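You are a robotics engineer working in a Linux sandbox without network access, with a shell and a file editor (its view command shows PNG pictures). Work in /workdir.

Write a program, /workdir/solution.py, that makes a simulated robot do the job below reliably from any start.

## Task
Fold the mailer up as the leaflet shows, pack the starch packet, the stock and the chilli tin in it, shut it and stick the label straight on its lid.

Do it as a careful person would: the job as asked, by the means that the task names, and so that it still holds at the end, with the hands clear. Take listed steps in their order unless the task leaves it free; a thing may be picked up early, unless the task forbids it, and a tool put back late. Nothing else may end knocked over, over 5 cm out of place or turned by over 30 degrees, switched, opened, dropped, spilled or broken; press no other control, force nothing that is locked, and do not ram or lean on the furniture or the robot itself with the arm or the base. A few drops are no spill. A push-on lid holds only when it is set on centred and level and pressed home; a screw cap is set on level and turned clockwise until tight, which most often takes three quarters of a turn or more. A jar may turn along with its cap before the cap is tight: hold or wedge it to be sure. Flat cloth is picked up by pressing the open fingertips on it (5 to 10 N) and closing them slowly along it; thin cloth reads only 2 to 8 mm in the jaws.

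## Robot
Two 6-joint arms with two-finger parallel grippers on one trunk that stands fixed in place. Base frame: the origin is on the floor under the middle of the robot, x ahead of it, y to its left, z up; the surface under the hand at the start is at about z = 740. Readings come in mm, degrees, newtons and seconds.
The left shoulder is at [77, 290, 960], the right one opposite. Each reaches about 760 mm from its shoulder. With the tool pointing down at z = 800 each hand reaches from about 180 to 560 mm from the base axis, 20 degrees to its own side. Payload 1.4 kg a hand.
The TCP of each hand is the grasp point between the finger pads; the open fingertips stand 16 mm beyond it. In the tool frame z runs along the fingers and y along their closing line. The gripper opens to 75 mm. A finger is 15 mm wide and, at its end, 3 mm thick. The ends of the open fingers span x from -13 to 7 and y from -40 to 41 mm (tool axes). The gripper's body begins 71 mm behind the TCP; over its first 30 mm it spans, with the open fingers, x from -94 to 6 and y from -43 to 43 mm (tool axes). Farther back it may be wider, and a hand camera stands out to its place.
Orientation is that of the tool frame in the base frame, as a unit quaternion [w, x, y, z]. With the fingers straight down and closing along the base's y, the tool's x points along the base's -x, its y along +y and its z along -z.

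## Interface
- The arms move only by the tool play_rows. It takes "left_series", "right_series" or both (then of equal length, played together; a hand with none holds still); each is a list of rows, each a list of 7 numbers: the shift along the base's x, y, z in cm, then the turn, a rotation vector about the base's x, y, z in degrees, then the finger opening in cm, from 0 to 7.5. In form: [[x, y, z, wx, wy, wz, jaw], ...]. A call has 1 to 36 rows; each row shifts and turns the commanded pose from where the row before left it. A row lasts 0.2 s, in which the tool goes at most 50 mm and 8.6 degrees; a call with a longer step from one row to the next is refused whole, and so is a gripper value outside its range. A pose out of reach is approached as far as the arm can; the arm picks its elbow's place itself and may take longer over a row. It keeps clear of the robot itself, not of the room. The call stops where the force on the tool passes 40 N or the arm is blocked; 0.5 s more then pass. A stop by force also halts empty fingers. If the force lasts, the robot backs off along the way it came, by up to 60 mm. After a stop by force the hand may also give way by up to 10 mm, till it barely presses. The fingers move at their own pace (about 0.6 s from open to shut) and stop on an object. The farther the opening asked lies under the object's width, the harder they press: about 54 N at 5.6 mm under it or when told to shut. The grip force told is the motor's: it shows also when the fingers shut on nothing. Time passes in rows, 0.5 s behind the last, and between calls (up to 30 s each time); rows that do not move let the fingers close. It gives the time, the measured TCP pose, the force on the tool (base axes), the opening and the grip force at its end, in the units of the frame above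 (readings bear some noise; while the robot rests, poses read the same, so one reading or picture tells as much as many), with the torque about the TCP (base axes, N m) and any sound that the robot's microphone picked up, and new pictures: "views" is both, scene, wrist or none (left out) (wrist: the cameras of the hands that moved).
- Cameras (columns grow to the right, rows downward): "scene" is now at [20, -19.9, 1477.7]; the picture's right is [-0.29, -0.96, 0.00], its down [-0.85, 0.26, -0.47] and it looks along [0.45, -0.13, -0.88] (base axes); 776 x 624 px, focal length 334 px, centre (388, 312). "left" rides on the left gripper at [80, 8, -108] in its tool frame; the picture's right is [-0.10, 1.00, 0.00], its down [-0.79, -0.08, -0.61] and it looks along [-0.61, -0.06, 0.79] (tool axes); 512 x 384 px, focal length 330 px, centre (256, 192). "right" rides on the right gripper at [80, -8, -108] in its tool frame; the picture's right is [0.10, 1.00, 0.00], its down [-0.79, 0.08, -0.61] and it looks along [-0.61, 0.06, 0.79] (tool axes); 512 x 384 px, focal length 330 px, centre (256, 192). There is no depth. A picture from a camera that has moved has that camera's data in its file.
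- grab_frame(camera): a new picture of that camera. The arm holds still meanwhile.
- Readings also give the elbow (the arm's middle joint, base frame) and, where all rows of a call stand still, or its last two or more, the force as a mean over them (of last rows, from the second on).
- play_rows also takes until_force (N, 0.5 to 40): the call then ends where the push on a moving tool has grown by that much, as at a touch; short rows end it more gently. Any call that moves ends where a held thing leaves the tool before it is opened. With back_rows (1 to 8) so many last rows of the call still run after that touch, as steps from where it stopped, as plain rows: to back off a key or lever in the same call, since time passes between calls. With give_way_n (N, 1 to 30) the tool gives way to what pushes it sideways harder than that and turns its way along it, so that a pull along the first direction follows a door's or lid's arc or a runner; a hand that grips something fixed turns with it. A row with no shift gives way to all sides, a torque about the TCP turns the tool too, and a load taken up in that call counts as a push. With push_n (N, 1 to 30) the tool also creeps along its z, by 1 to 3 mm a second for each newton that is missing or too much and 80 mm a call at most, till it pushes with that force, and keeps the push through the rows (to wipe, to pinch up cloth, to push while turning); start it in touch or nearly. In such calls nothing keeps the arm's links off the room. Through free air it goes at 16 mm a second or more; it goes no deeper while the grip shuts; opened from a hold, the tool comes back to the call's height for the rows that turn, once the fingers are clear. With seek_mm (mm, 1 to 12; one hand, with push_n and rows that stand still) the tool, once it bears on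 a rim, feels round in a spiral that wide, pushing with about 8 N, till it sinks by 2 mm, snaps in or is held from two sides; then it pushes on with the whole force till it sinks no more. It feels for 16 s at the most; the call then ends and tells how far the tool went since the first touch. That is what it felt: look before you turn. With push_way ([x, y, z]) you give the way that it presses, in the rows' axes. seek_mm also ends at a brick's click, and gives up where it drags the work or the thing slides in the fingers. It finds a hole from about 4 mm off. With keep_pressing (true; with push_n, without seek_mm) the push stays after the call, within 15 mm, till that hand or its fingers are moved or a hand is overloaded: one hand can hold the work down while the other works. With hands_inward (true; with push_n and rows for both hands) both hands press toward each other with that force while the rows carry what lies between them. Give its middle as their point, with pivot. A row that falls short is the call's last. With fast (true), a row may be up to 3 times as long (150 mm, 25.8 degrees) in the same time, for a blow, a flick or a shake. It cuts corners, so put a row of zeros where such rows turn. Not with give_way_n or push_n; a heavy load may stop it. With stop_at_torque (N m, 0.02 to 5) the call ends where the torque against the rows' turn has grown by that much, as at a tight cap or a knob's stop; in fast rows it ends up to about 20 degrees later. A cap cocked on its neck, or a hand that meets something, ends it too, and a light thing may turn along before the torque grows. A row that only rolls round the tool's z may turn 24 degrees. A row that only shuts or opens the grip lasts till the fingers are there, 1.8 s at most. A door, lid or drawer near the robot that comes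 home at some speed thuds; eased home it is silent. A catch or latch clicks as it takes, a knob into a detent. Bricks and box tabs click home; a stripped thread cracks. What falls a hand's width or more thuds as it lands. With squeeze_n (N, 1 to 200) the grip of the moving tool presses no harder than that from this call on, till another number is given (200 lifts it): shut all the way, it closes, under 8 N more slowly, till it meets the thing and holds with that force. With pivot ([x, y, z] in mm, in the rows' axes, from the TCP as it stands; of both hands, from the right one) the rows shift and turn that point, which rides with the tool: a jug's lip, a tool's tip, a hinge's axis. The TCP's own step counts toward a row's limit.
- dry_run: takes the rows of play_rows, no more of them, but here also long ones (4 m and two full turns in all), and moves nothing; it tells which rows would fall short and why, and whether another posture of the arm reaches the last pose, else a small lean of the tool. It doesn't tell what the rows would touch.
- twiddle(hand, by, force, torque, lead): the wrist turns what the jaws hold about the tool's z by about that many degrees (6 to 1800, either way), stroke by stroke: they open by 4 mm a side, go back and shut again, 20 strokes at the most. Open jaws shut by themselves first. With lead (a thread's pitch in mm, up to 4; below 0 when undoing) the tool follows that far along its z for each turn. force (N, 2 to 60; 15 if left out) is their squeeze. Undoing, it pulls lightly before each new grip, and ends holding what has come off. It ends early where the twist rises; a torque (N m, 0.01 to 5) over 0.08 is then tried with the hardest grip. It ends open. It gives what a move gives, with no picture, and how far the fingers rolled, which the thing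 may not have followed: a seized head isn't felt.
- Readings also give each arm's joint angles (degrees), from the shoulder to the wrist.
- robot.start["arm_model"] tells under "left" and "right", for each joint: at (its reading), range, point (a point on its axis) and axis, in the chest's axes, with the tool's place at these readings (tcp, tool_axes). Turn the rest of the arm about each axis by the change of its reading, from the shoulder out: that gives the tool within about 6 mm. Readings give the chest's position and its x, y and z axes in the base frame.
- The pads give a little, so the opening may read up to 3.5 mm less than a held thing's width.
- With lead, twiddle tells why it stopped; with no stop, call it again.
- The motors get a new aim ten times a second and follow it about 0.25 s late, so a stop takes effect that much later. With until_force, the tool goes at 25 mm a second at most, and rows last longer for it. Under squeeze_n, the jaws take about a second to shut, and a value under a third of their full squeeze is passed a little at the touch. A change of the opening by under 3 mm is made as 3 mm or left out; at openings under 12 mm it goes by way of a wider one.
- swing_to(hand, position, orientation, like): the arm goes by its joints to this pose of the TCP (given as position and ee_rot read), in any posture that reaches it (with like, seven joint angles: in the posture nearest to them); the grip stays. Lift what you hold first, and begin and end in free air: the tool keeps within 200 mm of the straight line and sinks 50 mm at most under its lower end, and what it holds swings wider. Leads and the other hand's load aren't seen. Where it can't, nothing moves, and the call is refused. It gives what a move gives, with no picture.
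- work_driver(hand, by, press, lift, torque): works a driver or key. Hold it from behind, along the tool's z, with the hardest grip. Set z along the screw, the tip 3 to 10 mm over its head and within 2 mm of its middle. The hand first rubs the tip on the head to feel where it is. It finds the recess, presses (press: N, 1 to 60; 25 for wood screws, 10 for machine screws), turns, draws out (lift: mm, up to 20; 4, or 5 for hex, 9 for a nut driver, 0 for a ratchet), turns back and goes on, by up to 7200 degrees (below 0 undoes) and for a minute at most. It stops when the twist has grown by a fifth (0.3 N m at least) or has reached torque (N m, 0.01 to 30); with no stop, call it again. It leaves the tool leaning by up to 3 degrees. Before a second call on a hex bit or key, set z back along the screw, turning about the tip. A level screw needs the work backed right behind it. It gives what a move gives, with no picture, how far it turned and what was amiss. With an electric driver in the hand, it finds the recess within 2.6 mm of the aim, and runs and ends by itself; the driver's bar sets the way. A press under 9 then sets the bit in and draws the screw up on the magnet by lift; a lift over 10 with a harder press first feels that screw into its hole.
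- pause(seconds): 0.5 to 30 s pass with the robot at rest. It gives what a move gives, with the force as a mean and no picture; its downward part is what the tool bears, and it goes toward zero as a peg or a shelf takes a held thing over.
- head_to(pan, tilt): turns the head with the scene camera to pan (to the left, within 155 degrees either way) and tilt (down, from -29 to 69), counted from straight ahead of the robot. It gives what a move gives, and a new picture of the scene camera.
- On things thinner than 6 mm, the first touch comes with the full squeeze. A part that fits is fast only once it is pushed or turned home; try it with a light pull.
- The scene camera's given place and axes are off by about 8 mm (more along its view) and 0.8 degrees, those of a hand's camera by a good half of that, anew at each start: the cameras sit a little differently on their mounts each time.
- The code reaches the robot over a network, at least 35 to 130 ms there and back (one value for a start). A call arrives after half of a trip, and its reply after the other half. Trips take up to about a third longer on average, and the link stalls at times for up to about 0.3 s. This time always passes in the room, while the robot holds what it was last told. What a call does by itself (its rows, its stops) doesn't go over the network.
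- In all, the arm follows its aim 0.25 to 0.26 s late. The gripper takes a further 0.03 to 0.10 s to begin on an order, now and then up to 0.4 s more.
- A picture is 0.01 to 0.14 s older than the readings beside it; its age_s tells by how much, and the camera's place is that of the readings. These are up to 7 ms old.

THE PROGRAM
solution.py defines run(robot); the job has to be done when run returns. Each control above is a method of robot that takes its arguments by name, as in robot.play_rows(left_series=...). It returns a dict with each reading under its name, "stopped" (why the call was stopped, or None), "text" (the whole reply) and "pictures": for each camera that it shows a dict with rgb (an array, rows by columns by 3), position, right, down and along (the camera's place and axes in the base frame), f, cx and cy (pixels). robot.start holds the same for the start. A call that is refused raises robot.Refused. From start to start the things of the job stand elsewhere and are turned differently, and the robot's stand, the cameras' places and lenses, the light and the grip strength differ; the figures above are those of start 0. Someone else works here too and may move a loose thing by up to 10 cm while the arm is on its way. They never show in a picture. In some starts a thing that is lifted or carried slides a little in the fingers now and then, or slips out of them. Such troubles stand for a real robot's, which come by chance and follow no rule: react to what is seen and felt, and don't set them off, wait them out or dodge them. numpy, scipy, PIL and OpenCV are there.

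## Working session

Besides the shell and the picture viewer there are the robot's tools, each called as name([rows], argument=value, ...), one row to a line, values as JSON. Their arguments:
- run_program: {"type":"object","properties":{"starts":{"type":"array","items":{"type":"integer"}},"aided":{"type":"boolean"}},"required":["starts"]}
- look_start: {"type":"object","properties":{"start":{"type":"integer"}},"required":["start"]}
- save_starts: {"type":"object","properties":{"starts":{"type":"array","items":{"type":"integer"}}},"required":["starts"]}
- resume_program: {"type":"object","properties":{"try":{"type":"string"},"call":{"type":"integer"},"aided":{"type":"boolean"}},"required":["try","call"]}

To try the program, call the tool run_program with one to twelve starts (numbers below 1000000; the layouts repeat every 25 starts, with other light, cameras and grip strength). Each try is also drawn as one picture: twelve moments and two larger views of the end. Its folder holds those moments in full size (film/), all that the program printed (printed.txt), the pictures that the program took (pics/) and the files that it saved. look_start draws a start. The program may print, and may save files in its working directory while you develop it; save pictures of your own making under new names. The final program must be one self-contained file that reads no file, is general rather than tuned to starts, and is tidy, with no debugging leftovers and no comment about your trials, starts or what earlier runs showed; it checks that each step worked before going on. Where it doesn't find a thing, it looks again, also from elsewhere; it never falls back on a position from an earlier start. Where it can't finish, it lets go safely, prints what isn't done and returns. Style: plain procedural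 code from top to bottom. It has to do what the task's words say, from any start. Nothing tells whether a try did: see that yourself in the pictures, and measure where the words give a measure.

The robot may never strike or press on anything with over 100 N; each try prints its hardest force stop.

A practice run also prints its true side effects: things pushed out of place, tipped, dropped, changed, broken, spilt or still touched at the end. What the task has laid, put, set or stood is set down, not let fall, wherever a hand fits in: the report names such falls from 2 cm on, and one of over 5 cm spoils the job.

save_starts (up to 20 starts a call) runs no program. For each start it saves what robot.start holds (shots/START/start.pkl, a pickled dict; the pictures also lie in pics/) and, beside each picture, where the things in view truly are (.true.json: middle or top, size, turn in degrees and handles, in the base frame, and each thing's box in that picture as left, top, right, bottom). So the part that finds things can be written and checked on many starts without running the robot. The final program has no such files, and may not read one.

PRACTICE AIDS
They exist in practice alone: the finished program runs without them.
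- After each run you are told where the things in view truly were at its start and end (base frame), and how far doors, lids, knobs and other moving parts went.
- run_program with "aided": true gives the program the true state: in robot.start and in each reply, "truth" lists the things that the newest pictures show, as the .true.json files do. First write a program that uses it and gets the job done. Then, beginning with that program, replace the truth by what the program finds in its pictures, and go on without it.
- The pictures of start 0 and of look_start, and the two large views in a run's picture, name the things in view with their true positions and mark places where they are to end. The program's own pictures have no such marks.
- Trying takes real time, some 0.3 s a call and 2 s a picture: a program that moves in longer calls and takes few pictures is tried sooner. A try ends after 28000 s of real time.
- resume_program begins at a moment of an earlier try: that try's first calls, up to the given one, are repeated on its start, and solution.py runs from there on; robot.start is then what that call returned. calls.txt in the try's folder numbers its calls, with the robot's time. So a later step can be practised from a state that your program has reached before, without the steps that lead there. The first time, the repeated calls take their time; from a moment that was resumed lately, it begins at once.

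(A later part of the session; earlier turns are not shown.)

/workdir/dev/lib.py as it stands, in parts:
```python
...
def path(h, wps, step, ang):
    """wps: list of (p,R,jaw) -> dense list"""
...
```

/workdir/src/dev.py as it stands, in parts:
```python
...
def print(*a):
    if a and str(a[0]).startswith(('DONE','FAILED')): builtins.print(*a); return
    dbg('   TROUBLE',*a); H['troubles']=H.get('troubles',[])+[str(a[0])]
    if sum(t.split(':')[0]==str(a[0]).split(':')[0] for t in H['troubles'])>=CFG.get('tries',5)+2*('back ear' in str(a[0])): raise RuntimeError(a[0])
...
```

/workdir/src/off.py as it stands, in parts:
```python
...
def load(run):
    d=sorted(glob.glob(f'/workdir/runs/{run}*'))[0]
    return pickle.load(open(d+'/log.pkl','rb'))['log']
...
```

```bash
cd /workdir; cat > /tmp/lat.py <<'E'
import sys; sys.path.insert(0,'/workdir/src')
from off import *
for k in sys.argv[2:]:
    d=glob.glob(f'/workdir/runs/{sys.argv[1]}_start{k}')[0]
    P=pickle.load(open(d+'/log.pkl','rb')); T={}; n=0
    print('##',k)
    for e in P['log']:
        for t in e['r'].get('truth',[]): T[t['name']]=t
        if 'latch_side_wall:1133' in e['where'] and n<3:
            n+=1
            g=lambda s:T['mailer '+s]['now']
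            print(e['n'],' '.join(f"{a}={g(s):.1f}" for a,s in (('FW','front wall'),('BW','back wall'),('LFE','left front ear'),('LBE','left back ear'),('LO','left outer wall'),('LT','left wall top'),('LI','left inner wall'),('LID','lid'),('LW','left lid wing'))),T['mailer']['tilt'],e['r']['left_wrist_force'],e['r']['left_ft_torque'],e['r']['left_finger_force'], e['r']['left_joint angles'])
E
python3 /tmp/lat.py 083 105 113 121 112 100 102 109 114 116 119 124
```

```text
## 105
240 FW=86.1 BW=92.2 LFE=89.6 LBE=89.6 LO=90.0 LT=68.9 LI=111.1 LID=-7.4 LW=-1.5 0 [-4.0, -2.7, 27.2] [0.59, 1.2, 0.4] 13.7 [47.9, 43.1, 0.0, 102.3, 1.4, 117.4, 39.5]
241 FW=86.1 BW=92.2 LFE=89.6 LBE=89.6 LO=90.0 LT=69.5 LI=110.5 LID=-7.4 LW=-1.5 0 [-3.4, -0.7, 28.0] [0.49, 1.1, 0.39] 6.5 [47.9, 43.2, 0.0, 102.3, 1.5, 117.4, 39.5]
242 FW=86.1 BW=92.2 LFE=89.6 LBE=89.6 LO=89.9 LT=69.9 LI=110.1 LID=-7.4 LW=-1.5 0 [-3.8, -0.6, 27.2] [0.36, 1.1, 0.28] 7.1 [47.9, 43.2, 0.0, 102.3, 1.5, 117.4, 39.5]
## 113
156 FW=84.4 BW=92.2 LFE=90.0 LBE=89.9 LO=90.3 LT=59.5 LI=120.1 LID=-7.6 LW=-4.0 0 [-6.3, -0.8, 26.1] [0.28, 0.68, 0.29] 12.4 [31.5, 30.7, 0.0, 126.5, -14.4, 110.5, 24.4]
157 FW=84.4 BW=92.2 LFE=90.0 LBE=90.0 LO=90.3 LT=60.6 LI=119.1 LID=-7.6 LW=-4.0 0 [-5.3, -1.3, 26.0] [0.29, 1.04, 0.33] 6.8 [31.5, 30.8, 0.0, 126.5, -14.6, 110.6, 24.4]
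158 FW=84.4 BW=92.2 LFE=90.0 LBE=90.0 LO=90.3 LT=61.1 LI=118.6 LID=-7.6 LW=-4.0 0 [-5.1, -0.9, 26.7] [0.26, 1.02, 0.27] 6.7 [31.5, 30.8, 0.0, 126.5, -14.6, 110.6, 24.4]
## 121
150 FW=79.7 BW=92.2 LFE=90.0 LBE=89.9 LO=90.4 LT=58.9 LI=120.7 LID=-8.0 LW=-3.4 0 [-5.5, 0.2, 33.0] [0.39, 1.61, 0.3] 14.5 [25.9, 30.6, 0.0, 127.6, -15.4, 107.0, 20.5]
151 FW=79.7 BW=92.2 LFE=90.0 LBE=89.9 LO=90.3 LT=60.2 LI=119.4 LID=-8.0 LW=-3.4 0 [-4.1, -0.8, 33.9] [0.45, 1.67, 0.4] 7.3 [25.9, 30.6, 0.0, 127.7, -15.6, 107.1, 20.5]
152 FW=79.7 BW=92.2 LFE=90.0 LBE=89.9 LO=90.3 LT=61.0 LI=118.7 LID=-8.0 LW=-3.4 0 [-4.9, -0.1, 33.4] [0.33, 1.68, 0.34] 7.7 [25.9, 30.6, 0.0, 127.7, -15.6, 107.1, 20.5]
## 112
170 FW=86.1 BW=92.2 LFE=89.6 LBE=89.6 LO=90.0 LT=68.7 LI=111.3 LID=-7.9 LW=-2.5 0 [-2.6, -0.6, 27.1] [0.36, 1.44, 0.27] 13.0 [26.6, 29.1, 0.0, 129.9, -19.6, 105.4, 20.8]
171 FW=86.1 BW=92.2 LFE=89.6 LBE=89.6 LO=90.0 LT=69.1 LI=110.9 LID=-7.9 LW=-2.5 0 [-4.1, -0.7, 28.0] [0.38, 1.47, 0.32] 6.0 [26.7, 29.1, 0.0, 129.9, -19.7, 105.5, 20.9]
172 FW=86.1 BW=92.2 LFE=89.6 LBE=89.6 LO=90.0 LT=69.4 LI=110.6 LID=-7.9 LW=-2.5 0 [-3.1, -0.2, 27.8] [0.24, 1.4, 0.15] 6.3 [26.7, 29.1, 0.0, 129.9, -19.7, 105.5, 20.9]
## 100
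155 FW=86.1 BW=92.2 LFE=89.6 LBE=89.6 LO=89.8 LT=78.6 LI=101.7 LID=-7.0 LW=-2.2 0 [-4.1, -0.5, 28.6] [0.26, 1.3, 0.4] 14.0 [47.8, 42.6, 0.0, 103.0, 5.5, 120.3, 38.6]
156 FW=86.1 BW=92.2 LFE=89.6 LBE=89.6 LO=89.7 LT=80.9 LI=99.3 LID=-7.0 LW=-2.2 0 [-3.7, -0.4, 28.5] [0.33, 1.36, 0.38] 6.4 [47.8, 42.6, 0.0, 103.1, 5.3, 120.3, 38.7]
180 FW=88.2 BW=90.0 LFE=89.6 LBE=89.6 LO=89.9 LT=91.4 LI=89.0 LID=-6.9 LW=-1.4 0 [0.0, 0.4, 16.9] [-0.03, -0.09, -0.08] 53.9 [30.9, 28.3, 0.0, 113.3, 19.9, 102.5, 26.7]
## 102
154 FW=85.5 BW=92.2 LFE=89.6 LBE=89.6 LO=89.9 LT=70.5 LI=109.5 LID=-8.5 LW=-2.6 0 [-4.6, -2.4, 29.3] [0.81, 1.64, 0.61] 13.7 [34.4, 33.0, 0.0, 122.5, -10.8, 109.5, 27.4]
155 FW=85.5 BW=92.2 LFE=89.5 LBE=89.6 LO=89.7 LT=80.3 LI=100.0 LID=-8.5 LW=-2.6 0 [-5.7, -2.3, 28.0] [0.43, 1.15, 0.37] 6.9 [34.5, 33.2, 0.0, 122.6, -11.3, 109.7, 27.5]
179 FW=88.1 BW=90.0 LFE=89.6 LBE=89.6 LO=89.9 LT=90.6 LI=89.8 LID=-7.9 LW=-1.4 0 [-1.1, -0.4, 16.3] [0.01, -0.02, 0.05] 53.7 [21.4, 23.8, 0.0, 121.1, 14.1, 96.6, 20.5]
## 109
142 FW=85.5 BW=91.2 LFE=89.6 LBE=89.6 LO=89.8 LT=76.1 LI=104.1 LID=-7.9 LW=-2.9 0 [-5.0, -1.5, 30.3] [0.52, 1.16, 0.33] 12.8 [31.8, 32.1, 0.0, 124.8, -13.3, 109.4, 21.9]
143 FW=85.5 BW=91.2 LFE=89.5 LBE=89.6 LO=89.7 LT=80.8 LI=99.5 LID=-7.9 LW=-2.9 0 [-4.9, -1.0, 29.8] [0.26, 1.22, 0.23] 6.9 [31.9, 32.1, 0.0, 124.9, -13.7, 109.6, 21.9]
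167 FW=88.1 BW=90.1 LFE=89.5 LBE=89.5 LO=89.7 LT=90.1 LI=90.3 LID=-7.6 LW=-1.4 0 [-2.1, 1.0, 16.6] [0.0, -0.17, -0.04] 59.8 [23.3, 23.4, 0.0, 121.5, 13.7, 98.8, 18.6]
## 114
156 FW=84.9 BW=92.2 LFE=89.6 LBE=89.6 LO=89.9 LT=70.8 LI=109.3 LID=-7.8 LW=-2.2 0 [-4.7, -2.2, 30.0] [0.44, 1.41, 0.46] 13.1 [25.5, 29.1, 0.0, 130.4, -15.0, 107.3, 18.1]
157 FW=84.9 BW=92.2 LFE=89.5 LBE=89.6 LO=89.7 LT=80.8 LI=99.4 LID=-7.8 LW=-2.2 0 [-4.2, -1.6, 28.1] [0.22, 1.22, 0.26] 6.7 [25.6, 29.3, 0.0, 130.6, -15.9, 107.7, 18.3]
181 FW=88.1 BW=90.0 LFE=89.6 LBE=89.6 LO=89.8 LT=90.2 LI=90.2 LID=-7.5 LW=-1.4 0 [-1.6, 0.9, 17.4] [-0.03, -0.12, -0.07] 51.7 [22.1, 24.0, 0.0, 121.2, 16.1, 99.6, 18.6]
## 116
149 FW=85.7 BW=91.1 LFE=89.6 LBE=89.6 LO=89.8 LT=74.5 LI=105.6 LID=-8.0 LW=-1.5 0 [-3.8, -2.3, 28.6] [0.5, 1.23, 0.44] 12.6 [35.5, 35.9, 0.0, 117.3, -7.4, 111.4, 26.1]
150 FW=85.7 BW=91.1 LFE=89.6 LBE=89.6 LO=89.7 LT=83.5 LI=96.8 LID=-8.0 LW=-1.5 0 [-3.8, -0.4, 27.4] [0.24, 1.23, 0.21] 7.2 [35.7, 36.0, 0.0, 117.5, -8.0, 111.9, 26.2]
174 FW=88.2 BW=90.0 LFE=89.6 LBE=89.6 LO=89.9 LT=90.7 LI=89.7 LID=-7.6 LW=-1.4 0 [0.5, 0.4, 16.1] [0.04, 0.12, -0.03] 57.8 [21.6, 24.2, 0.0, 121.3, 15.8, 97.3, 18.6]
## 119
161 FW=85.5 BW=92.2 LFE=89.5 LBE=89.6 LO=89.7 LT=85.9 LI=94.4 LID=-7.7 LW=-1.4 0 [-6.1, -0.4, 28.0] [0.09, 0.81, 0.19] 9.1 [28.7, 33.3, 0.0, 123.5, -9.2, 108.5, 20.7]
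185 FW=88.2 BW=90.0 LFE=89.6 LBE=89.6 LO=90.0 LT=89.8 LI=90.6 LID=-7.4 LW=-1.4 0 [-2.7, 2.1, 17.6] [-0.07, -0.45, -0.07] 50.9 [18.9, 24.5, 0.0, 121.3, 19.1, 97.1, 17.3]
## 124
154 FW=84.5 BW=91.2 LFE=89.5 LBE=89.6 LO=89.8 LT=78.1 LI=102.2 LID=-8.1 LW=-3.4 0 [-3.4, -2.0, 29.5] [0.57, 1.71, 0.48] 12.9 [29.8, 31.7, 0.0, 126.1, -15.5, 107.7, 21.6]
155 FW=84.5 BW=91.2 LFE=89.6 LBE=89.6 LO=89.7 LT=82.5 LI=97.8 LID=-8.1 LW=-3.4 0 [-4.9, -1.6, 29.0] [0.23, 1.37, 0.21] 6.7 [29.9, 31.8, 0.0, 126.1, -15.8, 108.0, 21.6]
179 FW=88.2 BW=90.0 LFE=89.6 LBE=89.6 LO=89.9 LT=90.4 LI=90.0 LID=-7.6 LW=-1.3 0 [-0.6, 0.8, 17.9] [-0.05, -0.08, -0.02] 59.0 [22.6, 23.7, 0.0, 121.5, 13.6, 98.0, 19.4]
```

```bash
cd /workdir; for k in 100 102 109 112 114 116 119 124; do echo "#### $k"; sed -n '/=== fold the right side wall/,/=== pack/p' runs/083_start$k/dbg.txt | sed -E 's/ (sta|sto|chi)\[[^]]*\]//g' | grep -E 'roll_side|latch_side_wall:11|TROUB' | sed 's/fold_side_wall\///' | cut -c1-150 | head -9; done
```

```text
#### 100
#170 roll_side_wall/lift_side_panel:1079 L[-14 117 34]e[-4 2 -4]F[-1 -1 7]w8.7 R[-42 -232 180]e[2 1 0]F[-2 0 1]w51 M[-3 16 0]t31
#171 roll_side_wall/lift_side_panel:1080 R[24 -318 121]e[0 -1 -2]F[0 2 2]w65 M[-2 16 0]t31
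#172 roll_side_wall/lift_side_panel:1082 R[23 -232 121]e[0 1 1]F[2 -1 -2]w65 M[-2 16 0]t31 RO=8
#173 roll_side_wall/lift_side_panel:1084 L[-15 112 38]e[-4 2 -4]F[-2 2 17]w8.8 R[22 -185 70]e[0 0 1]F[1 -1 1]w65 M[-2 -1 0]t1 RO=60 RT=4 RI=3
#174 roll_side_wall:1113 R[22 -124 74]e[0 0 0]F[-1 -4 4]w65 M[-2 -1 0] RFE=90 RO=90 RT=14 RI=10
#175 roll_side_wall:1115 R[12 -110 62]e[-10 0 -7]F[-2 -2 5]w59 M[-2 -1 0] RO=87 RT=95 RI=13
#176 roll_side_wall:1117 R[20 -95 27]e[-2 -5 -1]F[-1 1 4]w50 M[-2 -1 0] RO=89 RT=98 RI=46
#177 latch_side_wall:1128 R[29 -90 19]e[1 3 6]F[-2 -1 3]w51 M[-2 -1 0] RI=49
#178 latch_side_wall:1129 R[30 -102 15]e[1 0 2]F[-2 2 22]w32 M[-2 -1 0] RO=90 RI=63
#### 102
#169 roll_side_wall/lift_side_panel:1079 L[-14 118 34]e[1 3 -2]F[-2 -1 8]w8.6 R[-42 -230 181]e[2 2 1]F[-1 -1 0]w50 M[-1 19 -1]t32 RO=0
#170 roll_side_wall/lift_side_panel:1080 R[26 -322 122]e[1 -3 -1]F[0 1 2]w64 M[-1 19 -1]t32
#171 roll_side_wall/lift_side_panel:1082 R[22 -235 122]e[-1 0 2]F[0 -1 1]w64 M[-1 19 -1]t32 RO=6
#172 roll_side_wall/lift_side_panel:1084 L[-13 113 38]e[0 3 -4]F[-1 1 15]w8.6 R[18 -190 69]e[-1 -2 0]F[-1 -2 1]w64 M[-1 2 0]t1 RO=56 RT=4 RI=4
#173 roll_side_wall:1113 R[16 -130 71]e[-3 -1 -3]F[-1 -5 2]w64 M[0 3 0]t1 RFE=90 RO=90 RT=9
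#174 roll_side_wall:1115 R[9 -116 63]e[-6 -1 -7]F[-2 -2 5]w61 M[2 4 1] RO=89 RT=98 RI=13
#175 roll_side_wall:1117 R[13 -100 25]e[-2 -5 -2]F[-1 0 3]w49 M[2 4 1] RI=53
#176 latch_side_wall:1128 R[22 -91 20]e[1 8 7]F[-1 0 4]w50 M[2 4 1] RO=89 RT=98 RI=49
#177 latch_side_wall:1129 R[21 -103 17]e[0 5 4]F[-2 2 23]w32 M[2 4 1] RI=62
#### 109
#157 roll_side_wall/lift_side_panel:1079 L[-13 116 34]e[-4 3 -4]F[-3 -1 8]w8.6 R[-41 -236 181]e[3 -1 1]F[-3 -2 -1]w50 M[-2 19 0]t32 RO=-1
#158 roll_side_wall/lift_side_panel:1080 R[24 -319 121]e[0 1 -1]F[1 -1 1]w64 M[-2 19 0]t32
#159 roll_side_wall/lift_side_panel:1082 R[22 -235 122]e[-2 1 1]F[1 -1 3]w64 M[-2 19 0]t32 RO=6
#160 roll_side_wall/lift_side_panel:1084 L[-15 112 39]e[-4 3 -3]F[-2 1 17]w8.6 R[22 -185 71]e[0 1 1]F[-2 -1 2]w64 M[-1 0 0]t1 LO=90 RO=58 RT=4 RI=3
#161 roll_side_wall:1113 R[18 -126 75]e[-2 1 1]F[-1 -5 3]w64 M[-1 1 1]t1 RFE=90 RO=90 RT=11 RI=8
#162 roll_side_wall:1115 R[12 -113 61]e[-8 0 -9]F[0 -1 3]w61 M[-1 1 1] RO=89 RT=98 RI=12
#163 roll_side_wall:1117 R[19 -96 28]e[-1 -3 0]F[2 2 2]w49 M[-1 1 1] RI=47
#164 latch_side_wall:1128 R[27 -92 20]e[1 5 7]F[-1 0 3]w49 M[-1 1 1]
#165 latch_side_wall:1129 R[27 -102 18]e[1 2 5]F[-2 2 22]w32 M[-1 1 1] RI=62
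#### 112
#192 roll_side_wall/lift_side_panel:1079 L[-9 119 37]e[-1 2 2]F[2 0 10]w8.8 R[-44 -229 177]e[-1 1 -3]F[2 1 0]w50 M[-1 19 0]t31 RO=-0
#193 roll_side_wall/lift_side_panel:1080 R[22 -321 125]e[0 0 2]F[-1 -1 1]w64 M[-1 19 0]t32
#194 roll_side_wall/lift_side_panel:1082 R[22 -237 123]e[0 -1 2]F[3 -2 1]w64 M[-1 19 0]t32 RO=7
#195 roll_side_wall/lift_side_panel:1084 L[-9 112 39]e[-3 -1 -3]F[-1 1 17]w8.8 R[18 -190 73]e[1 -1 3]F[-2 -1 4]w64 M[-1 2 1]t1 LO=90 RO=56 RT=4 RI=3
#196 roll_side_wall:1113 R[17 -129 72]e[-1 -1 -2]F[-2 -4 1]w64 M[-1 2 1]t1 RFE=90 RO=90 RT=9
#197 roll_side_wall:1115 R[18 -143 76]e[8 -24 6]F[-6 -10 13]w60 M[3 6 3] RT=12
   TROUBLE fold the right side wall: a hand is held back
#202 roll_side_wall/lift_side_panel:1079 L[-8 118 37]e[-1 4 0]F[0 1 9]w8.8 R[-58 -237 182]e[2 -1 2]F[-2 0 -1]w49 M[-4 18 0]t31 LO=90
#203 roll_side_wall/lift_side_panel:1080 R[25 -319 123]e[0 0 1]F[1 -1 2]w64 M[-4 18 0]t31
#### 114
#171 roll_side_wall/lift_side_panel:1079 L[-10 115 34]e[-3 1 -3]F[-1 1 8]w8.8 R[-48 -233 177]e[-1 0 -3]F[1 1 0]w51 M[-1 19 1]t32 RO=-1
#172 roll_side_wall/lift_side_panel:1080 R[25 -319 125]e[2 1 2]F[0 0 1]w65 M[-1 19 0]t32
#173 roll_side_wall/lift_side_panel:1082 R[22 -238 122]e[0 -3 1]F[0 -2 3]w65 M[-1 19 0]t32 RO=6
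#174 roll_side_wall/lift_side_panel:1084 L[-12 110 38]e[-3 0 -4]F[-4 1 18]w8.8 R[16 -188 68]e[-1 -1 -2]F[0 -1 1]w65 M[1 1 1]t1 RO=58 RT=4 RI=3
#175 roll_side_wall:1113 R[18 -128 74]e[1 -1 0]F[-2 -5 4]w65 M[1 1 1]t1 RFE=90 RO=90 RT=12 RI=9
#176 roll_side_wall:1115 R[19 -121 64]e[1 -9 -6]F[0 -3 3]w59 M[1 1 1] RT=99
#177 roll_side_wall:1117 R[17 -99 26]e[-1 -7 -1]F[-1 0 3]w50 M[1 1 1] RT=100 RI=46
#178 latch_side_wall:1128 R[25 -92 19]e[1 4 6]F[-2 0 3]w50 M[1 1 1]
#179 latch_side_wall:1129 R[25 -106 15]e[2 -1 2]F[-1 2 21]w32 M[1 1 1] RI=61
#### 116
#164 roll_side_wall/lift_side_panel:1079 L[-16 116 32]e[-6 2 -6]F[-3 1 7]w8.6 R[-38 -233 179]e[3 0 -1]F[-2 -1 0]w49 M[-2 18 0]t32 RO=-1
#165 roll_side_wall/lift_side_panel:1080 R[20 -318 123]e[-4 0 0]F[-2 0 3]w62 M[-2 18 0]t32
#166 roll_side_wall/lift_side_panel:1082 R[24 -234 118]e[1 0 -3]F[0 -2 1]w62 M[-2 18 0]t32 RO=6
#167 roll_side_wall/lift_side_panel:1084 L[-15 112 36]e[-6 2 -6]F[-1 2 18]w8.6 R[20 -186 69]e[2 0 0]F[-2 -2 1]w62 M[-1 0 1]t1 RO=58 RT=4 RI=3
#168 roll_side_wall:1113 R[21 -125 74]e[2 0 0]F[1 -5 1]w62 M[-1 0 1]t1 RFE=90 RO=90 RT=12 RI=8
#169 roll_side_wall:1115 R[14 -112 63]e[-6 -1 -7]F[-2 -1 4]w60 M[-1 0 1] RO=87 RT=94 RI=15
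#170 roll_side_wall:1117 R[21 -96 26]e[1 -5 -2]F[-1 0 3]w51 M[-1 0 1] RO=89 RT=98 RI=49
#171 latch_side_wall:1128 R[30 -89 19]e[4 6 6]F[-1 0 3]w51 M[-1 0 1] RO=90 RT=98
#172 latch_side_wall:1129 R[29 -100 17]e[4 3 4]F[-2 2 22]w32 M[0 0 1] RI=62
#### 119
#175 roll_side_wall/lift_side_panel:1079 L[-11 115 33]e[-3 2 -6]F[-2 -2 8]w8.7 R[-41 -233 180]e[1 1 0]F[-3 -1 -1]w51 M[-4 17 0]t31 RO=1
#176 roll_side_wall/lift_side_panel:1080 R[25 -318 121]e[-1 1 -1]F[-1 1 2]w65 M[-4 17 0]t31
#177 roll_side_wall/lift_side_panel:1082 R[24 -236 122]e[-1 -2 1]F[0 -1 1]w65 M[-4 17 0]t31 RO=8
#178 roll_side_wall/lift_side_panel:1084 L[-13 111 38]e[-3 3 -4]F[-3 0 17]w8.8 R[23 -188 71]e[0 -2 1]F[-2 -2 0]w65 M[-3 0 0]t1 RO=59 RT=4 RI=3
#179 roll_side_wall:1113 R[21 -126 74]e[-2 0 0]F[0 -5 2]w65 M[-3 0 0] RFE=90 RO=90 RT=11 RI=8
#180 roll_side_wall:1115 R[21 -118 64]e[-2 -7 -6]F[0 -2 4]w59 M[-3 0 0] RT=97
#181 roll_side_wall:1117 R[22 -97 27]e[-1 -5 0]F[0 0 2]w50 M[-3 0 0] RT=100 RI=45
#182 latch_side_wall:1128 R[31 -90 21]e[2 6 8]F[-1 0 3]w50 M[-3 0 0]
#183 latch_side_wall:1129 R[27 -103 13]e[-1 1 0]F[-2 2 21]w32 M[-2 0 0] RT=99 RI=62
#### 124
#169 roll_side_wall/lift_side_panel:1079 L[-12 117 34]e[-3 2 -3]F[-4 -1 8]w8.6 R[-40 -231 182]e[2 2 2]F[-3 -2 0]w50 M[-2 18 0]t32 RO=0
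#170 roll_side_wall/lift_side_panel:1080 R[25 -315 120]e[0 3 -2]F[1 0 2]w64 M[-2 18 0]t32
#171 roll_side_wall/lift_side_panel:1082 R[25 -237 120]e[0 -2 0]F[-2 0 2]w64 M[-2 18 0]t32 RO=7
#172 roll_side_wall/lift_side_panel:1084 L[-12 112 39]e[-3 1 -3]F[-3 1 17]w8.6 R[20 -189 69]e[0 -3 -1]F[-1 -2 2]w64 M[-1 0 1]t1 RO=57 RT=4 RI=3
#173 roll_side_wall:1113 R[20 -126 75]e[0 0 1]F[-2 -3 4]w64 M[-1 0 1]t1 RFE=90 RO=90 RT=10 RI=7
#174 roll_side_wall:1115 R[16 -114 62]e[-4 -3 -7]F[-2 -2 4]w61 M[-1 0 1] RT=99
#175 roll_side_wall:1117 R[22 -96 28]e[2 -5 0]F[-2 -2 3]w49 M[-1 0 1] RT=100 RI=47
#176 latch_side_wall:1128 R[30 -90 22]e[4 5 9]F[-1 1 3]w49 M[-1 0 1]
#177 latch_side_wall:1129 R[30 -101 18]e[4 2 5]F[-2 2 22]w32 M[-1 0 1] RT=99 RI=61
```

```bash
cd /workdir; cat src/p8.py
```

```text
# ---------------------------------------------------------------- lid

def bend_wing(side):
    """Pinches a wing and rolls it forward, which breaks its stiff crease."""
    def aim(a, jaw=0):
        c, s = cos_sin(a)
        return pose(side, [61.5 - 34 * s, 102 + 34 * c, 138], spin(2, a) @ tool(-90, 55, -90), jaw, frame=lid_frame())

    wing, now = ('wing', side), angle(('wing', side))
    if now > 25:
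        return
    move({side: rise(side, 170) + [pose(side, [0, 290, 190], tool(-40, 35, -90), 44), backed(aim(now, 44), 90), backed(aim(now, 44), 60)]}, free=True)
    move({side: [aim(now, 44)] + [aim(now)] * 4}, 14, squeeze_n=200)
    require(holds_card(side), 'the fingers missed a wing')
    move({side: [aim(a) for a in np.linspace(now, 90, 7)]}, 10, rest=2)
    move({side: [aim(a) for a in (70, 50)]}, 12)
    let_go(side, 44, 75)
    move({side: [raised(S['aim'][side], 25)]}, free=True, views='both')
    observe({wing: (42, 10), 'lid': (angle('lid'), 4)}, {wing: (5, 10), 'lid': (angle('lid'), 4)})
    require(angle(wing) > 25, 'a wing does not bend')


def wing_tool(side):
    """The left hand keeps its camera on top, so that its fingers stay below the tuck flap."""
    return tool(90 * side, 60, -90)


def wing_aim(side, a, jaw, force=0, gap=3, r=42):
    """Jaws from the side; the front finger is outside a wing at angle a, the other one behind the lid."""
    c, s = cos_sin(a)
    return pose(side, [61.5 - r * s + gap * c, 102 + r * c + gap * s, 138], wing_tool(side), jaw, side, [-force * c, -force * s, 0], lid_frame())


def squeeze_wing(side):
    """Sweeps a wing in and squeezes it flat against the lid, so that it springs back to a little past square."""
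    bend_wing(side)
    now = min(angle(('wing', side)), 95)
    start = wing_aim(side, now, 60, 0, 24)
    move({side: rise(side, 170) + [pose(side, [0, 300, 180], tool(15 * side, 35, -90), 60)] * (side == LEFT) + [backed(start, 120), backed(start, 65)]}, free=True)
    move({side: [start, wing_aim(side, now, 60, 0, 10)]}, 12)
    stages = [(45, 60, 1.5), (70, 60, 2), (90, 60, 2.5), (110, 56, 3), (130, 46, 3)]
    move({side: [wing_aim(side, *stage) for stage in stages if stage[0] > now]}, 7)
    keep_up(side)
    shut = pose(side, [58.5, 64, 138], wing_tool(side), 0, frame=lid_frame())
    move({side: [wing_aim(side, 150, 34, 2), wing_aim(side, 165, 22, 1)] + [shut] * 5}, 7, squeeze_n=200)
    require(3.5 < opening(side) < 12, 'the fingers missed a wing')
    S['mailer'][slot(('wing', side))] = 172


def hold_lid():
    """The left hand takes the lid by its folded wing, while the right one holds the mailer."""
    if LEFT in S['holds']:
        return
    if RIGHT not in S['holds']:
        hold_side_wall(RIGHT)
    carry([RIGHT], roomy_place(368, 0, [0], rear=65, left=116, right=116))
    hold(RIGHT, 12)
    look()
    squeeze_wing(LEFT)
    let_go(RIGHT, 40, 70)
    S['holds'] = {LEFT: S['aim'][LEFT]}
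    move({RIGHT: rise(RIGHT)})
    look({'lid': (angle('lid'), 4)})


def fold_right_wing():
    def aim(u, v, z, jaw):
        return pose(RIGHT, [u, v, z], wing_tool(RIGHT), jaw, 1, frame=lid_frame())

    hold_lid()
    squeeze_wing(RIGHT)
    S['reply'] = S['robot'].pause(seconds=2)
    move({RIGHT: [aim(65, 64, 138, jaw) for jaw in (14, 28, 42, 56, 70, 70)] + [aim(70, 110, 163, 72), aim(70, 210, 188, 72)]}, 14)
    look({('wing', RIGHT): (96, 8)}, {('wing', RIGHT): (40, 25)})
    require(angle(('wing', RIGHT)) > 88, 'the right wing does not stay in')


def bend_tuck():
    """Pinches the tuck flap and rolls it forward, which breaks its stiff crease."""
    def aim(a, jaw=0):
        c, s = cos_sin(a)
        return pose(RIGHT, [61.5 - 28 * s, 55, 194.5 + 28 * c], spin(1, -a) @ tool(-90, 45, -90), jaw, frame=lid_frame())

    hold_lid()
    now = angle('tuck')
    move({RIGHT: [pose(RIGHT, [30, 220, 260], tool(-45, 45, -90), 50), backed(aim(now, 50), 100)]}, free=True)
    move({RIGHT: [aim(now, 50)] + [aim(now)] * 4}, 14, squeeze_n=200)
    require(holds_card(RIGHT), 'the fingers missed the tuck flap')
    move({RIGHT: [aim(a) for a in np.linspace(now, 86, 7)]}, 8)
    move({RIGHT: [aim(a) for a in (75, 60, 48)]}, 12)
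    let_go(RIGHT, 44, 80)
    move({RIGHT: [backed(S['aim'][RIGHT], 30)]}, free=True, views='both')
    observe({'tuck': (42, 10)}, {'tuck': (5, 10)})
    require(angle('tuck') > 28, 'the tuck flap does not bend')


def gape():
    return 180 - angle('back') - angle('lid')


def tuck_aim(a, forward, jaw, force=0, gap=2, r=43):
    """The lower finger on the tuck flap, which is bent by a."""
    (lid_c, lid_s), (c, s) = cos_sin(gape()), cos_sin(a + 90 - gape())
    point = [61.5 - 120 * lid_c - r * s + gap * c, 40, 74.5 + 120 * lid_s + r * c + gap * s]
    return pose(RIGHT, point, spin(1, -forward) @ tool(-90, 30, -90), jaw, -1, [-force * c, 0, -force * s])


def corner_aim(a, r=45):
    """Jaws round the lid's front edge: one finger holds the tuck flap in, the other lies on the lid."""
    aim = tuck_aim(a, a / 2 - gape(), 2 * r * cos_sin(90 - a / 2)[1] + 3, r=r)
    return (*aim[:3], mailer_frame()[1] @ spin(1, gape() - a / 2) @ [0, 0, -2.5])


def lid_aim(gape, forward, jaw, force=0, gap=1.5):
    """The upper finger on the lid, near its front edge."""
    c, s = cos_sin(gape)
    return pose(RIGHT, [61.5 - 90 * c + gap * s, 40, 74.5 + 90 * s + gap * c], spin(1, -forward) @ tool(-90, 30, -90), jaw, 1, [-force * s, 0, -force * c])


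def fold_tuck_under():
    """The left hand leans the lid forward and bears against the right one, which bends the tuck flap under it and grips both."""
    def push(aims, speed, tuck):
        move({RIGHT: aims, LEFT: [(*leaned[:3], leaned[3] - aim[3] * [1, 1, 0]) for aim in aims]}, speed, rest=1, views='both')
        observe({'lid': (angle('lid') + 1, 4), 'tuck': (tuck, 10)}, shift=10)

    held, now = S['aim'][LEFT], min(angle('tuck'), 70)
    move({LEFT: [swung(held, [61.5, 0, 74.5], [0, -a, 0], 6) for a in np.linspace(0, gape() - 47, 6)],
          RIGHT: [pose(RIGHT, [0, 200, 280], tool(-80, 35, -90), 70)]}, 9, views='both')
    observe({'lid': (43, 5)}, shift=10)
    leaned = S['holds'][LEFT] = S['aim'][LEFT]
    move({RIGHT: [tuck_aim(now, 10, 70, 0, 65), tuck_aim(now, 10, 70, 0, 35)]}, free=True)
    move({RIGHT: [tuck_aim(now, 10, 70)]}, 8)
    push([tuck_aim(a, np.interp(a, [50, 115], [10, 20]), np.interp(a, [90, 115], [70, 58]), np.interp(a, [45, 90], [0, 5])) for a in np.arange(now, 116, 7)], 7, 105)
    for a in (114, 120, 126, 132):
        push([corner_aim(a)] * 2, 5, 109)
        if angle('tuck') > 108:
            break
    require(angle('tuck') > 104, 'the tuck flap does not come under the lid')


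def shut_lid():
    """The right hand takes lid and tuck flap down until the flap is inside the front wall, and then presses the lid home."""
    hold_lid()
    fold_tuck_under()
    held = S['holds'].pop(LEFT)
    move({LEFT: [backed(held, far, jaw) for far, jaw in ((0, 10), (5, 24), (20, 36), (45, 44), (100, 44))]}, 10, views='both')
    observe({'lid': (angle('lid'), 5), 'tuck': (angle('tuck'), 6), ('wing', LEFT): (104, 5)}, shift=8)
    (p, R), jaw, start = measured(RIGHT), S['aim'][RIGHT][2], gape()
    move({RIGHT: [swung((p, R, jaw), [61.5, 0, 74.5], [0, -a, 0], 2.5) for a in np.linspace(0, start - 21, 6)]}, 5, rest=1)
    move({RIGHT: [lid_aim(20, 28, 50, 2), lid_aim(19, 10, 64, 2), lid_aim(18, 0, 72, 2)]}, 6, views='both')
    observe({'lid': (71, 6), 'tuck': (100, 4), ('wing', LEFT): (104, 3)}, {'lid': (62, 10), 'tuck': (65, 12), ('wing', LEFT): (104, 3)}, shift=8)
    require(angle('tuck') > 88, 'the tuck flap misses the mailer')
    move({RIGHT: [lid_aim(8, -5, 72, 3), lid_aim(0, -8, 72, 5)] + [lid_aim(0, -8, 72, 12)] * 8 + [lid_aim(0, -8, 72)]}, 4)
    move({RIGHT: [lid_aim(0, -8, 72, 0, 60)]}, 15)
    look({'lid': (90, 3), 'tuck': (90, 2)}, {'lid': (75, 8), 'tuck': (99, 3)})
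    require(angle('lid') > 85, 'the lid does not stay shut')


# ---------------------------------------------------------------- label

LABEL = block(95, 66, 0)
LID_TOP = 76.0


def white(view):
    """Where the picture is bright and neither card nor wood."""
    foreign, blue = foreign_mask(view['rgb'], S['warm'][view['camera']]), view['rgb'][..., 2]
    brightest = cv2.dilate(cv2.blur(blue, (3, 3)), np.ones((21, 21), np.uint8))
    return foreign * (blue > np.maximum(0.75 * np.median(blue[foreign == 0]), 0.64 * brightest)).astype(np.uint8)


def find_label(middle=(400, -400, TABLE + 75), extent=(440, 520)):
    """Middle and heading of a white rectangle of the label's size on a level area, or None."""
    for view in fresh_views()[::-1]:
        sheet = flattened(view, 255 * white(view), (middle, np.eye(3)), *extent) > 127
        sheet = cv2.morphologyEx(sheet.astype(np.uint8), cv2.MORPH_CLOSE, np.ones((5, 5), np.uint8))
        sheet = cv2.morphologyEx(cv2.fillPoly(sheet, patches(sheet), 1), cv2.MORPH_OPEN, cv2.getStructuringElement(cv2.MORPH_ELLIPSE, (15, 15)))
        for cells in patches(sheet):
            points = middle + np.c_[cells[:, ::-1] - np.subtract(extent, 1) / 2, np.zeros(len(cells))]
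            centre, heading, length, width = footprint(view, project(view, points), middle[2])
            if abs(length - 94) < 9 and abs(width - 65) < 7 and cv2.contourArea(cells) > 0.8 * length * width:
                return centre, heading
    return None


def turn_mailer():
    """Turns the shut mailer to the left, where the right wrist can lay the label along it."""
    goal = roomy_place(400, -5, [22], rear=65, left=116, right=116)
    for _ in range(5):
        start = place_of(S['mailer'])
        if (np.abs(start - goal) < [18, 25, 5]).all():
            return
        drag(np.array([start, (start + goal) / 2, goal]), [0, 92, LID_TOP + 1])
    raise Trouble('the mailer does not slide into place')


def take_label():
    """Pinches the end that stands out of the feeder, aslant where the elbow needs it, and peels the label off."""
    def aim(label, along, up, jaw, lean, slant=0):
        R = spin(2, label[1] + slant) @ tool(-90, lean)
        return label[0] + spin(2, label[1]) @ [along, 0, up] - R @ (TIP - [0, jaw / 2, 0]), R, jaw, NO_PUSH

    label = close_in(RIGHT, find_label, lambda label: aim(label, -92, 40, 72, 25))
    way = next((way for way in ((55, 0), (50, 0), (45, 0), (45, 8), (42, 14)) if leeway(RIGHT, aim(label, -45, 0, 0, *way)) > 4), (38, 14))
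    c, s = cos_sin(way[0])
    depth = 5 + 12.5 * c / s
    jaw = (depth + 14) / s
    move({RIGHT: [aim(label, -80, 14, jaw, *way), aim(label, -66, -depth, jaw, *way)]}, 15, free=True)
    move({RIGHT: [aim(label, -35, -depth, jaw, *way)]}, 8, rest=1)
    keep_up(RIGHT, 9)
    move({RIGHT: [aim(label, -35, 2 - share * depth, share * jaw, *way) for share in (0.8, 0.6, 0.4, 0, 0, 0, 0)]}, squeeze_n=200)
    S['label'] = np.array([[0, 1, 0], [0, 0, 1], [1, 0, 0]]) @ spin(2, -way[1])
    move({RIGHT: [aim(label, along, up, 0, *way) for along, up in ((-39, 20), (-43, 50), (-43, 110))]}, 7)


def held_label():
    """Frame of the label in the right hand, as the left hand's camera sees it, or None."""
    view, (p, R) = plain_view(LEFT), measured(RIGHT)
    axes = R @ S['label'] @ spin(1, 4)
    expected = p + R @ TIP + 36 * axes[:, 0], axes
    fits = [fit_outline(view, pixels, LABEL, expected, [6, 6, 4, 2, 6, 12]) for pixels in patches(white(view))]
    misfit, frame = min(fits, key=lambda fit: fit[0], default=(np.inf, None))
    return frame if misfit < 4 else None


def stick_label():
    """The right hand lays the label's far end on the lid and lowers the rest; the left one holds it, then presses it down all over."""
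    def hover(u, v, z, slope):
        return pose(RIGHT, [u, v, z], MIRROR @ spin(1, slope) @ S['label'].T @ MIRROR, 0)

    def layer(slope):
        c, s = cos_sin(slope)
        return origin + axes @ [49 - length * c, -15 + offset, LID_TOP - 3 + length * s] - R @ TIP, R, 0, NO_PUSH

    def presser(u, z, R, jaw, force=0):
        return pose(LEFT, [u, -15, LID_TOP + z], R, jaw, 0, -force * UP)

    if S['label'] is None:
        take_label()
    slope = next((slope for slope in (30, 35, 40) if leeway(RIGHT, hover(-50, 15, 84, slope)) > 6), 45) + 25 * abs(S['label'][0, 0])
    move({RIGHT: [hover(-20, 220, 190, 45), hover(-19, 15, 160, slope)], LEFT: [pose(LEFT, [35, 75, 200], tool(-90, 3, -90), 74)]}, 25, free=True, views='both')
    observe()
    label = held_label()
    if not label:
        S['label'] = None
        raise Trouble('the label is not in the fingers')
    (origin, axes), (p, R) = mailer_frame(), measured(RIGHT)
    skew = spin(2, -np.degrees(np.arctan2(*(axes.T @ label[1][:, 0])[1::-1])))
    span = axes.T @ skew @ (label[0] + 47.5 * label[1][:, 0] - p - R @ TIP)
    R, length, offset, slope = skew @ R, np.clip(np.hypot(span[0], span[2]), 78, 91), -span[1], np.degrees(np.arctan2(-span[2], span[0]))
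    move({RIGHT: [raised(layer(slope), 14)]}, 12, free=True)
    move({RIGHT: [layer(a) for a in (slope, slope, 26, 16, 10, 6)]}, 5, rest=1)
    sideways = tool(-90, 25, -90)
    move({LEFT: [presser(28, 55, sideways, 24), presser(28, 20, sideways, 24)]}, 20, free=True)
    move({LEFT: [presser(28, 0, sideways, 24), presser(28, 0, sideways, 24, 7)]}, 5, rest=1)
    laid, S['label'] = layer(6), None
    move({RIGHT: [(laid[0] + jaw / 2 * R[:, 1] * np.sign(R[2, 1]) - back * axes[:, 0], R, jaw, NO_PUSH)
                  for jaw, back in ((6, 0), (14, 0), (16, 0), (16, 0), (16, 12), (16, 40))]}, 4)
    move({RIGHT: rise(RIGHT, 160) + [park(RIGHT)], LEFT: [presser(28, 0, sideways, 24, 7)]})
    move({LEFT: [presser(28, 0, sideways, 24), presser(28, 25, sideways, 24), presser(20, 25, tool(0, 5), 48)]}, 15, free=True)
    for u in (8, -15, -38, 40):
        move({LEFT: [presser(u, z, tool(0, 5), 48, force) for z, force in ((16, 0), (0, 0), (0, 8), (0, 8), (0, 0), (16, 0))]}, 8)
    look()
    label = find_label(mailer_frame()[0] + LID_TOP * UP, (170, 260))
    require(label and abs(label[1] - S['mailer'][5]) < 7, 'the label does not lie straight on the lid')
```

```bash
cd /workdir; sed -n '/=== fold the right side wall/,$p' runs/083_start116/dbg.txt | sed -E 's/ (sta|sto|chi)\[[^]]*\]//g' | sed -n '/latch_side_wall:1129/,$p' | cut -c1-190 | head -20; echo; sed -n '/=== fold the right side wall/,$p' runs/083_start112/dbg.txt | sed -E 's/ (sta|sto|chi)\[[^]]*\]//g' | sed -n '/#196/,/#202/p' | cut -c1-190
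```

```text
#172 fold_side_wall/latch_side_wall:1129 R[29 -100 17]e[4 3 4]F[-2 2 22]w32 M[0 0 1] RI=62
#173 fold_side_wall/latch_side_wall:1130 R[25 -112 12]e[2 -2 -1]F[-1 2 29]w8.4 M[1 0 1] RO=90 RT=69 RI=111
#174 fold_side_wall/latch_side_wall:1133 R[26 -112 12]e[2 -2 -1]F[-3 0 27]w9 M[1 0 1] RT=83 RI=97
   >> heard click, click
#175 fold_side_wall/latch_side_wall:1134 R[31 -106 21]e[7 4 5]F[3 1 -1]w15 M[1 0 1] RO=90 RT=90 RI=89
#176 latch_side_wall/let_go:755 R[-19 -108 70]e[3 2 1]F[1 2 -1]w40 M[1 0 1]
#177 fold_side_wall:1157 R[-18 -109 156]e[4 0 0]F[0 -1 -2]w40 M[1 0 1]
#178 fold_side_wall/look:642 R[-52 -214 181]e[2 0 1]F[-7 -1 -2]w50 M[1 0 1]
   see q=0.79 at [412.  66.  -0.] err[1.7 2.3 0.2]  2.1s
#179 fold_side_wall/carry:794 L[-12 111 38]e[-4 2 -4]F[-2 2 2]w8.6 R[-12 -148 181]e[2 1 1]F[-3 -1 -1]w50 M[-44 -67 1]
#180 release/let_go:755 L[-39 108 115]e[0 -1 -2]F[0 0 -2]w36 M[-3 -1 0] LO=90 LT=90
#181 fold_side_wall/release:774 L[-40 110 153]e[-1 1 -1]F[-2 2 -2]w36 M[-3 -1 0]
#182 fold_side_wall/look:642 L[-48 218 176]e[-2 2 -4]F[-4 0 0]w50 R[-50 -214 180]e[0 0 0]F[4 1 0]w50 M[-3 -1 0]
   see q=0.68 at [368.   1.   1.] err[0.8 1.9 0.1]  0.9s
=== pack the starch packet: call 182 t=494.6
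#183 pack:1313 L[-33 291 153]e[1 -1 3]F[4 -1 1]w72 M[-1 -2 0]
#184 close_in/seek:1259 L[-124 397 240]e[0 0 0]F[-2 -2 -2]w72 M[-1 -2 0]
#185 pack/close_in:1271 L[87 287 91]e[6 -1 7]F[1 1 3]w72 M[-1 -2 0]t1
#186 pack:1316 L[138 337 20]e[-8 2 -10]F[-1 0 0]w72 R[-64 -167 180]e[-1 0 0]F[2 1 1]w50 M[-13 -41 9]t87
#187 pack:1318 L[141 343 7]e[-5 -3 -1]F[-1 -2 4]w72 M[-11 -41 9]t87

#196 fold_side_wall/roll_side_wall:1113 R[17 -129 72]e[-1 -1 -2]F[-2 -4 1]w64 M[-1 2 1]t1 RFE=90 RO=90 RT=9
#197 fold_side_wall/roll_side_wall:1115 R[18 -143 76]e[8 -24 6]F[-6 -10 13]w60 M[3 6 3] RT=12
   TROUBLE fold the right side wall: a hand is held back
#198 recover/withdraw:765 R[-15 -151 126]e[3 -3 2]F[2 1 0]w61 M[3 6 3] RO=86 RT=4
#199 recover/withdraw:767 R[-16 -152 157]e[2 -3 1]F[1 0 -1]w61 M[3 6 3] RT=2
#200 recover:1649 L[-7 110 40]e[-1 2 -2]F[-2 1 14]w8.8 M[3 6 3]
#201 recover/look:642 R[-63 -219 181]e[1 -1 1]F[-3 0 0]w49 M[3 6 3]
   VISION BAD q=0.65 at [413.  65.   1.] err[ 2.3 -1.  -0.8] RI+69 1.3s
#202 roll_side_wall/lift_side_panel:1079 L[-8 118 37]e[-1 4 0]F[0 1 9]w8.8 R[-58 -237 182]e[2 -1 2]F[-2 0 -1]w49 M[-4 18 0]t31 LO=90
```

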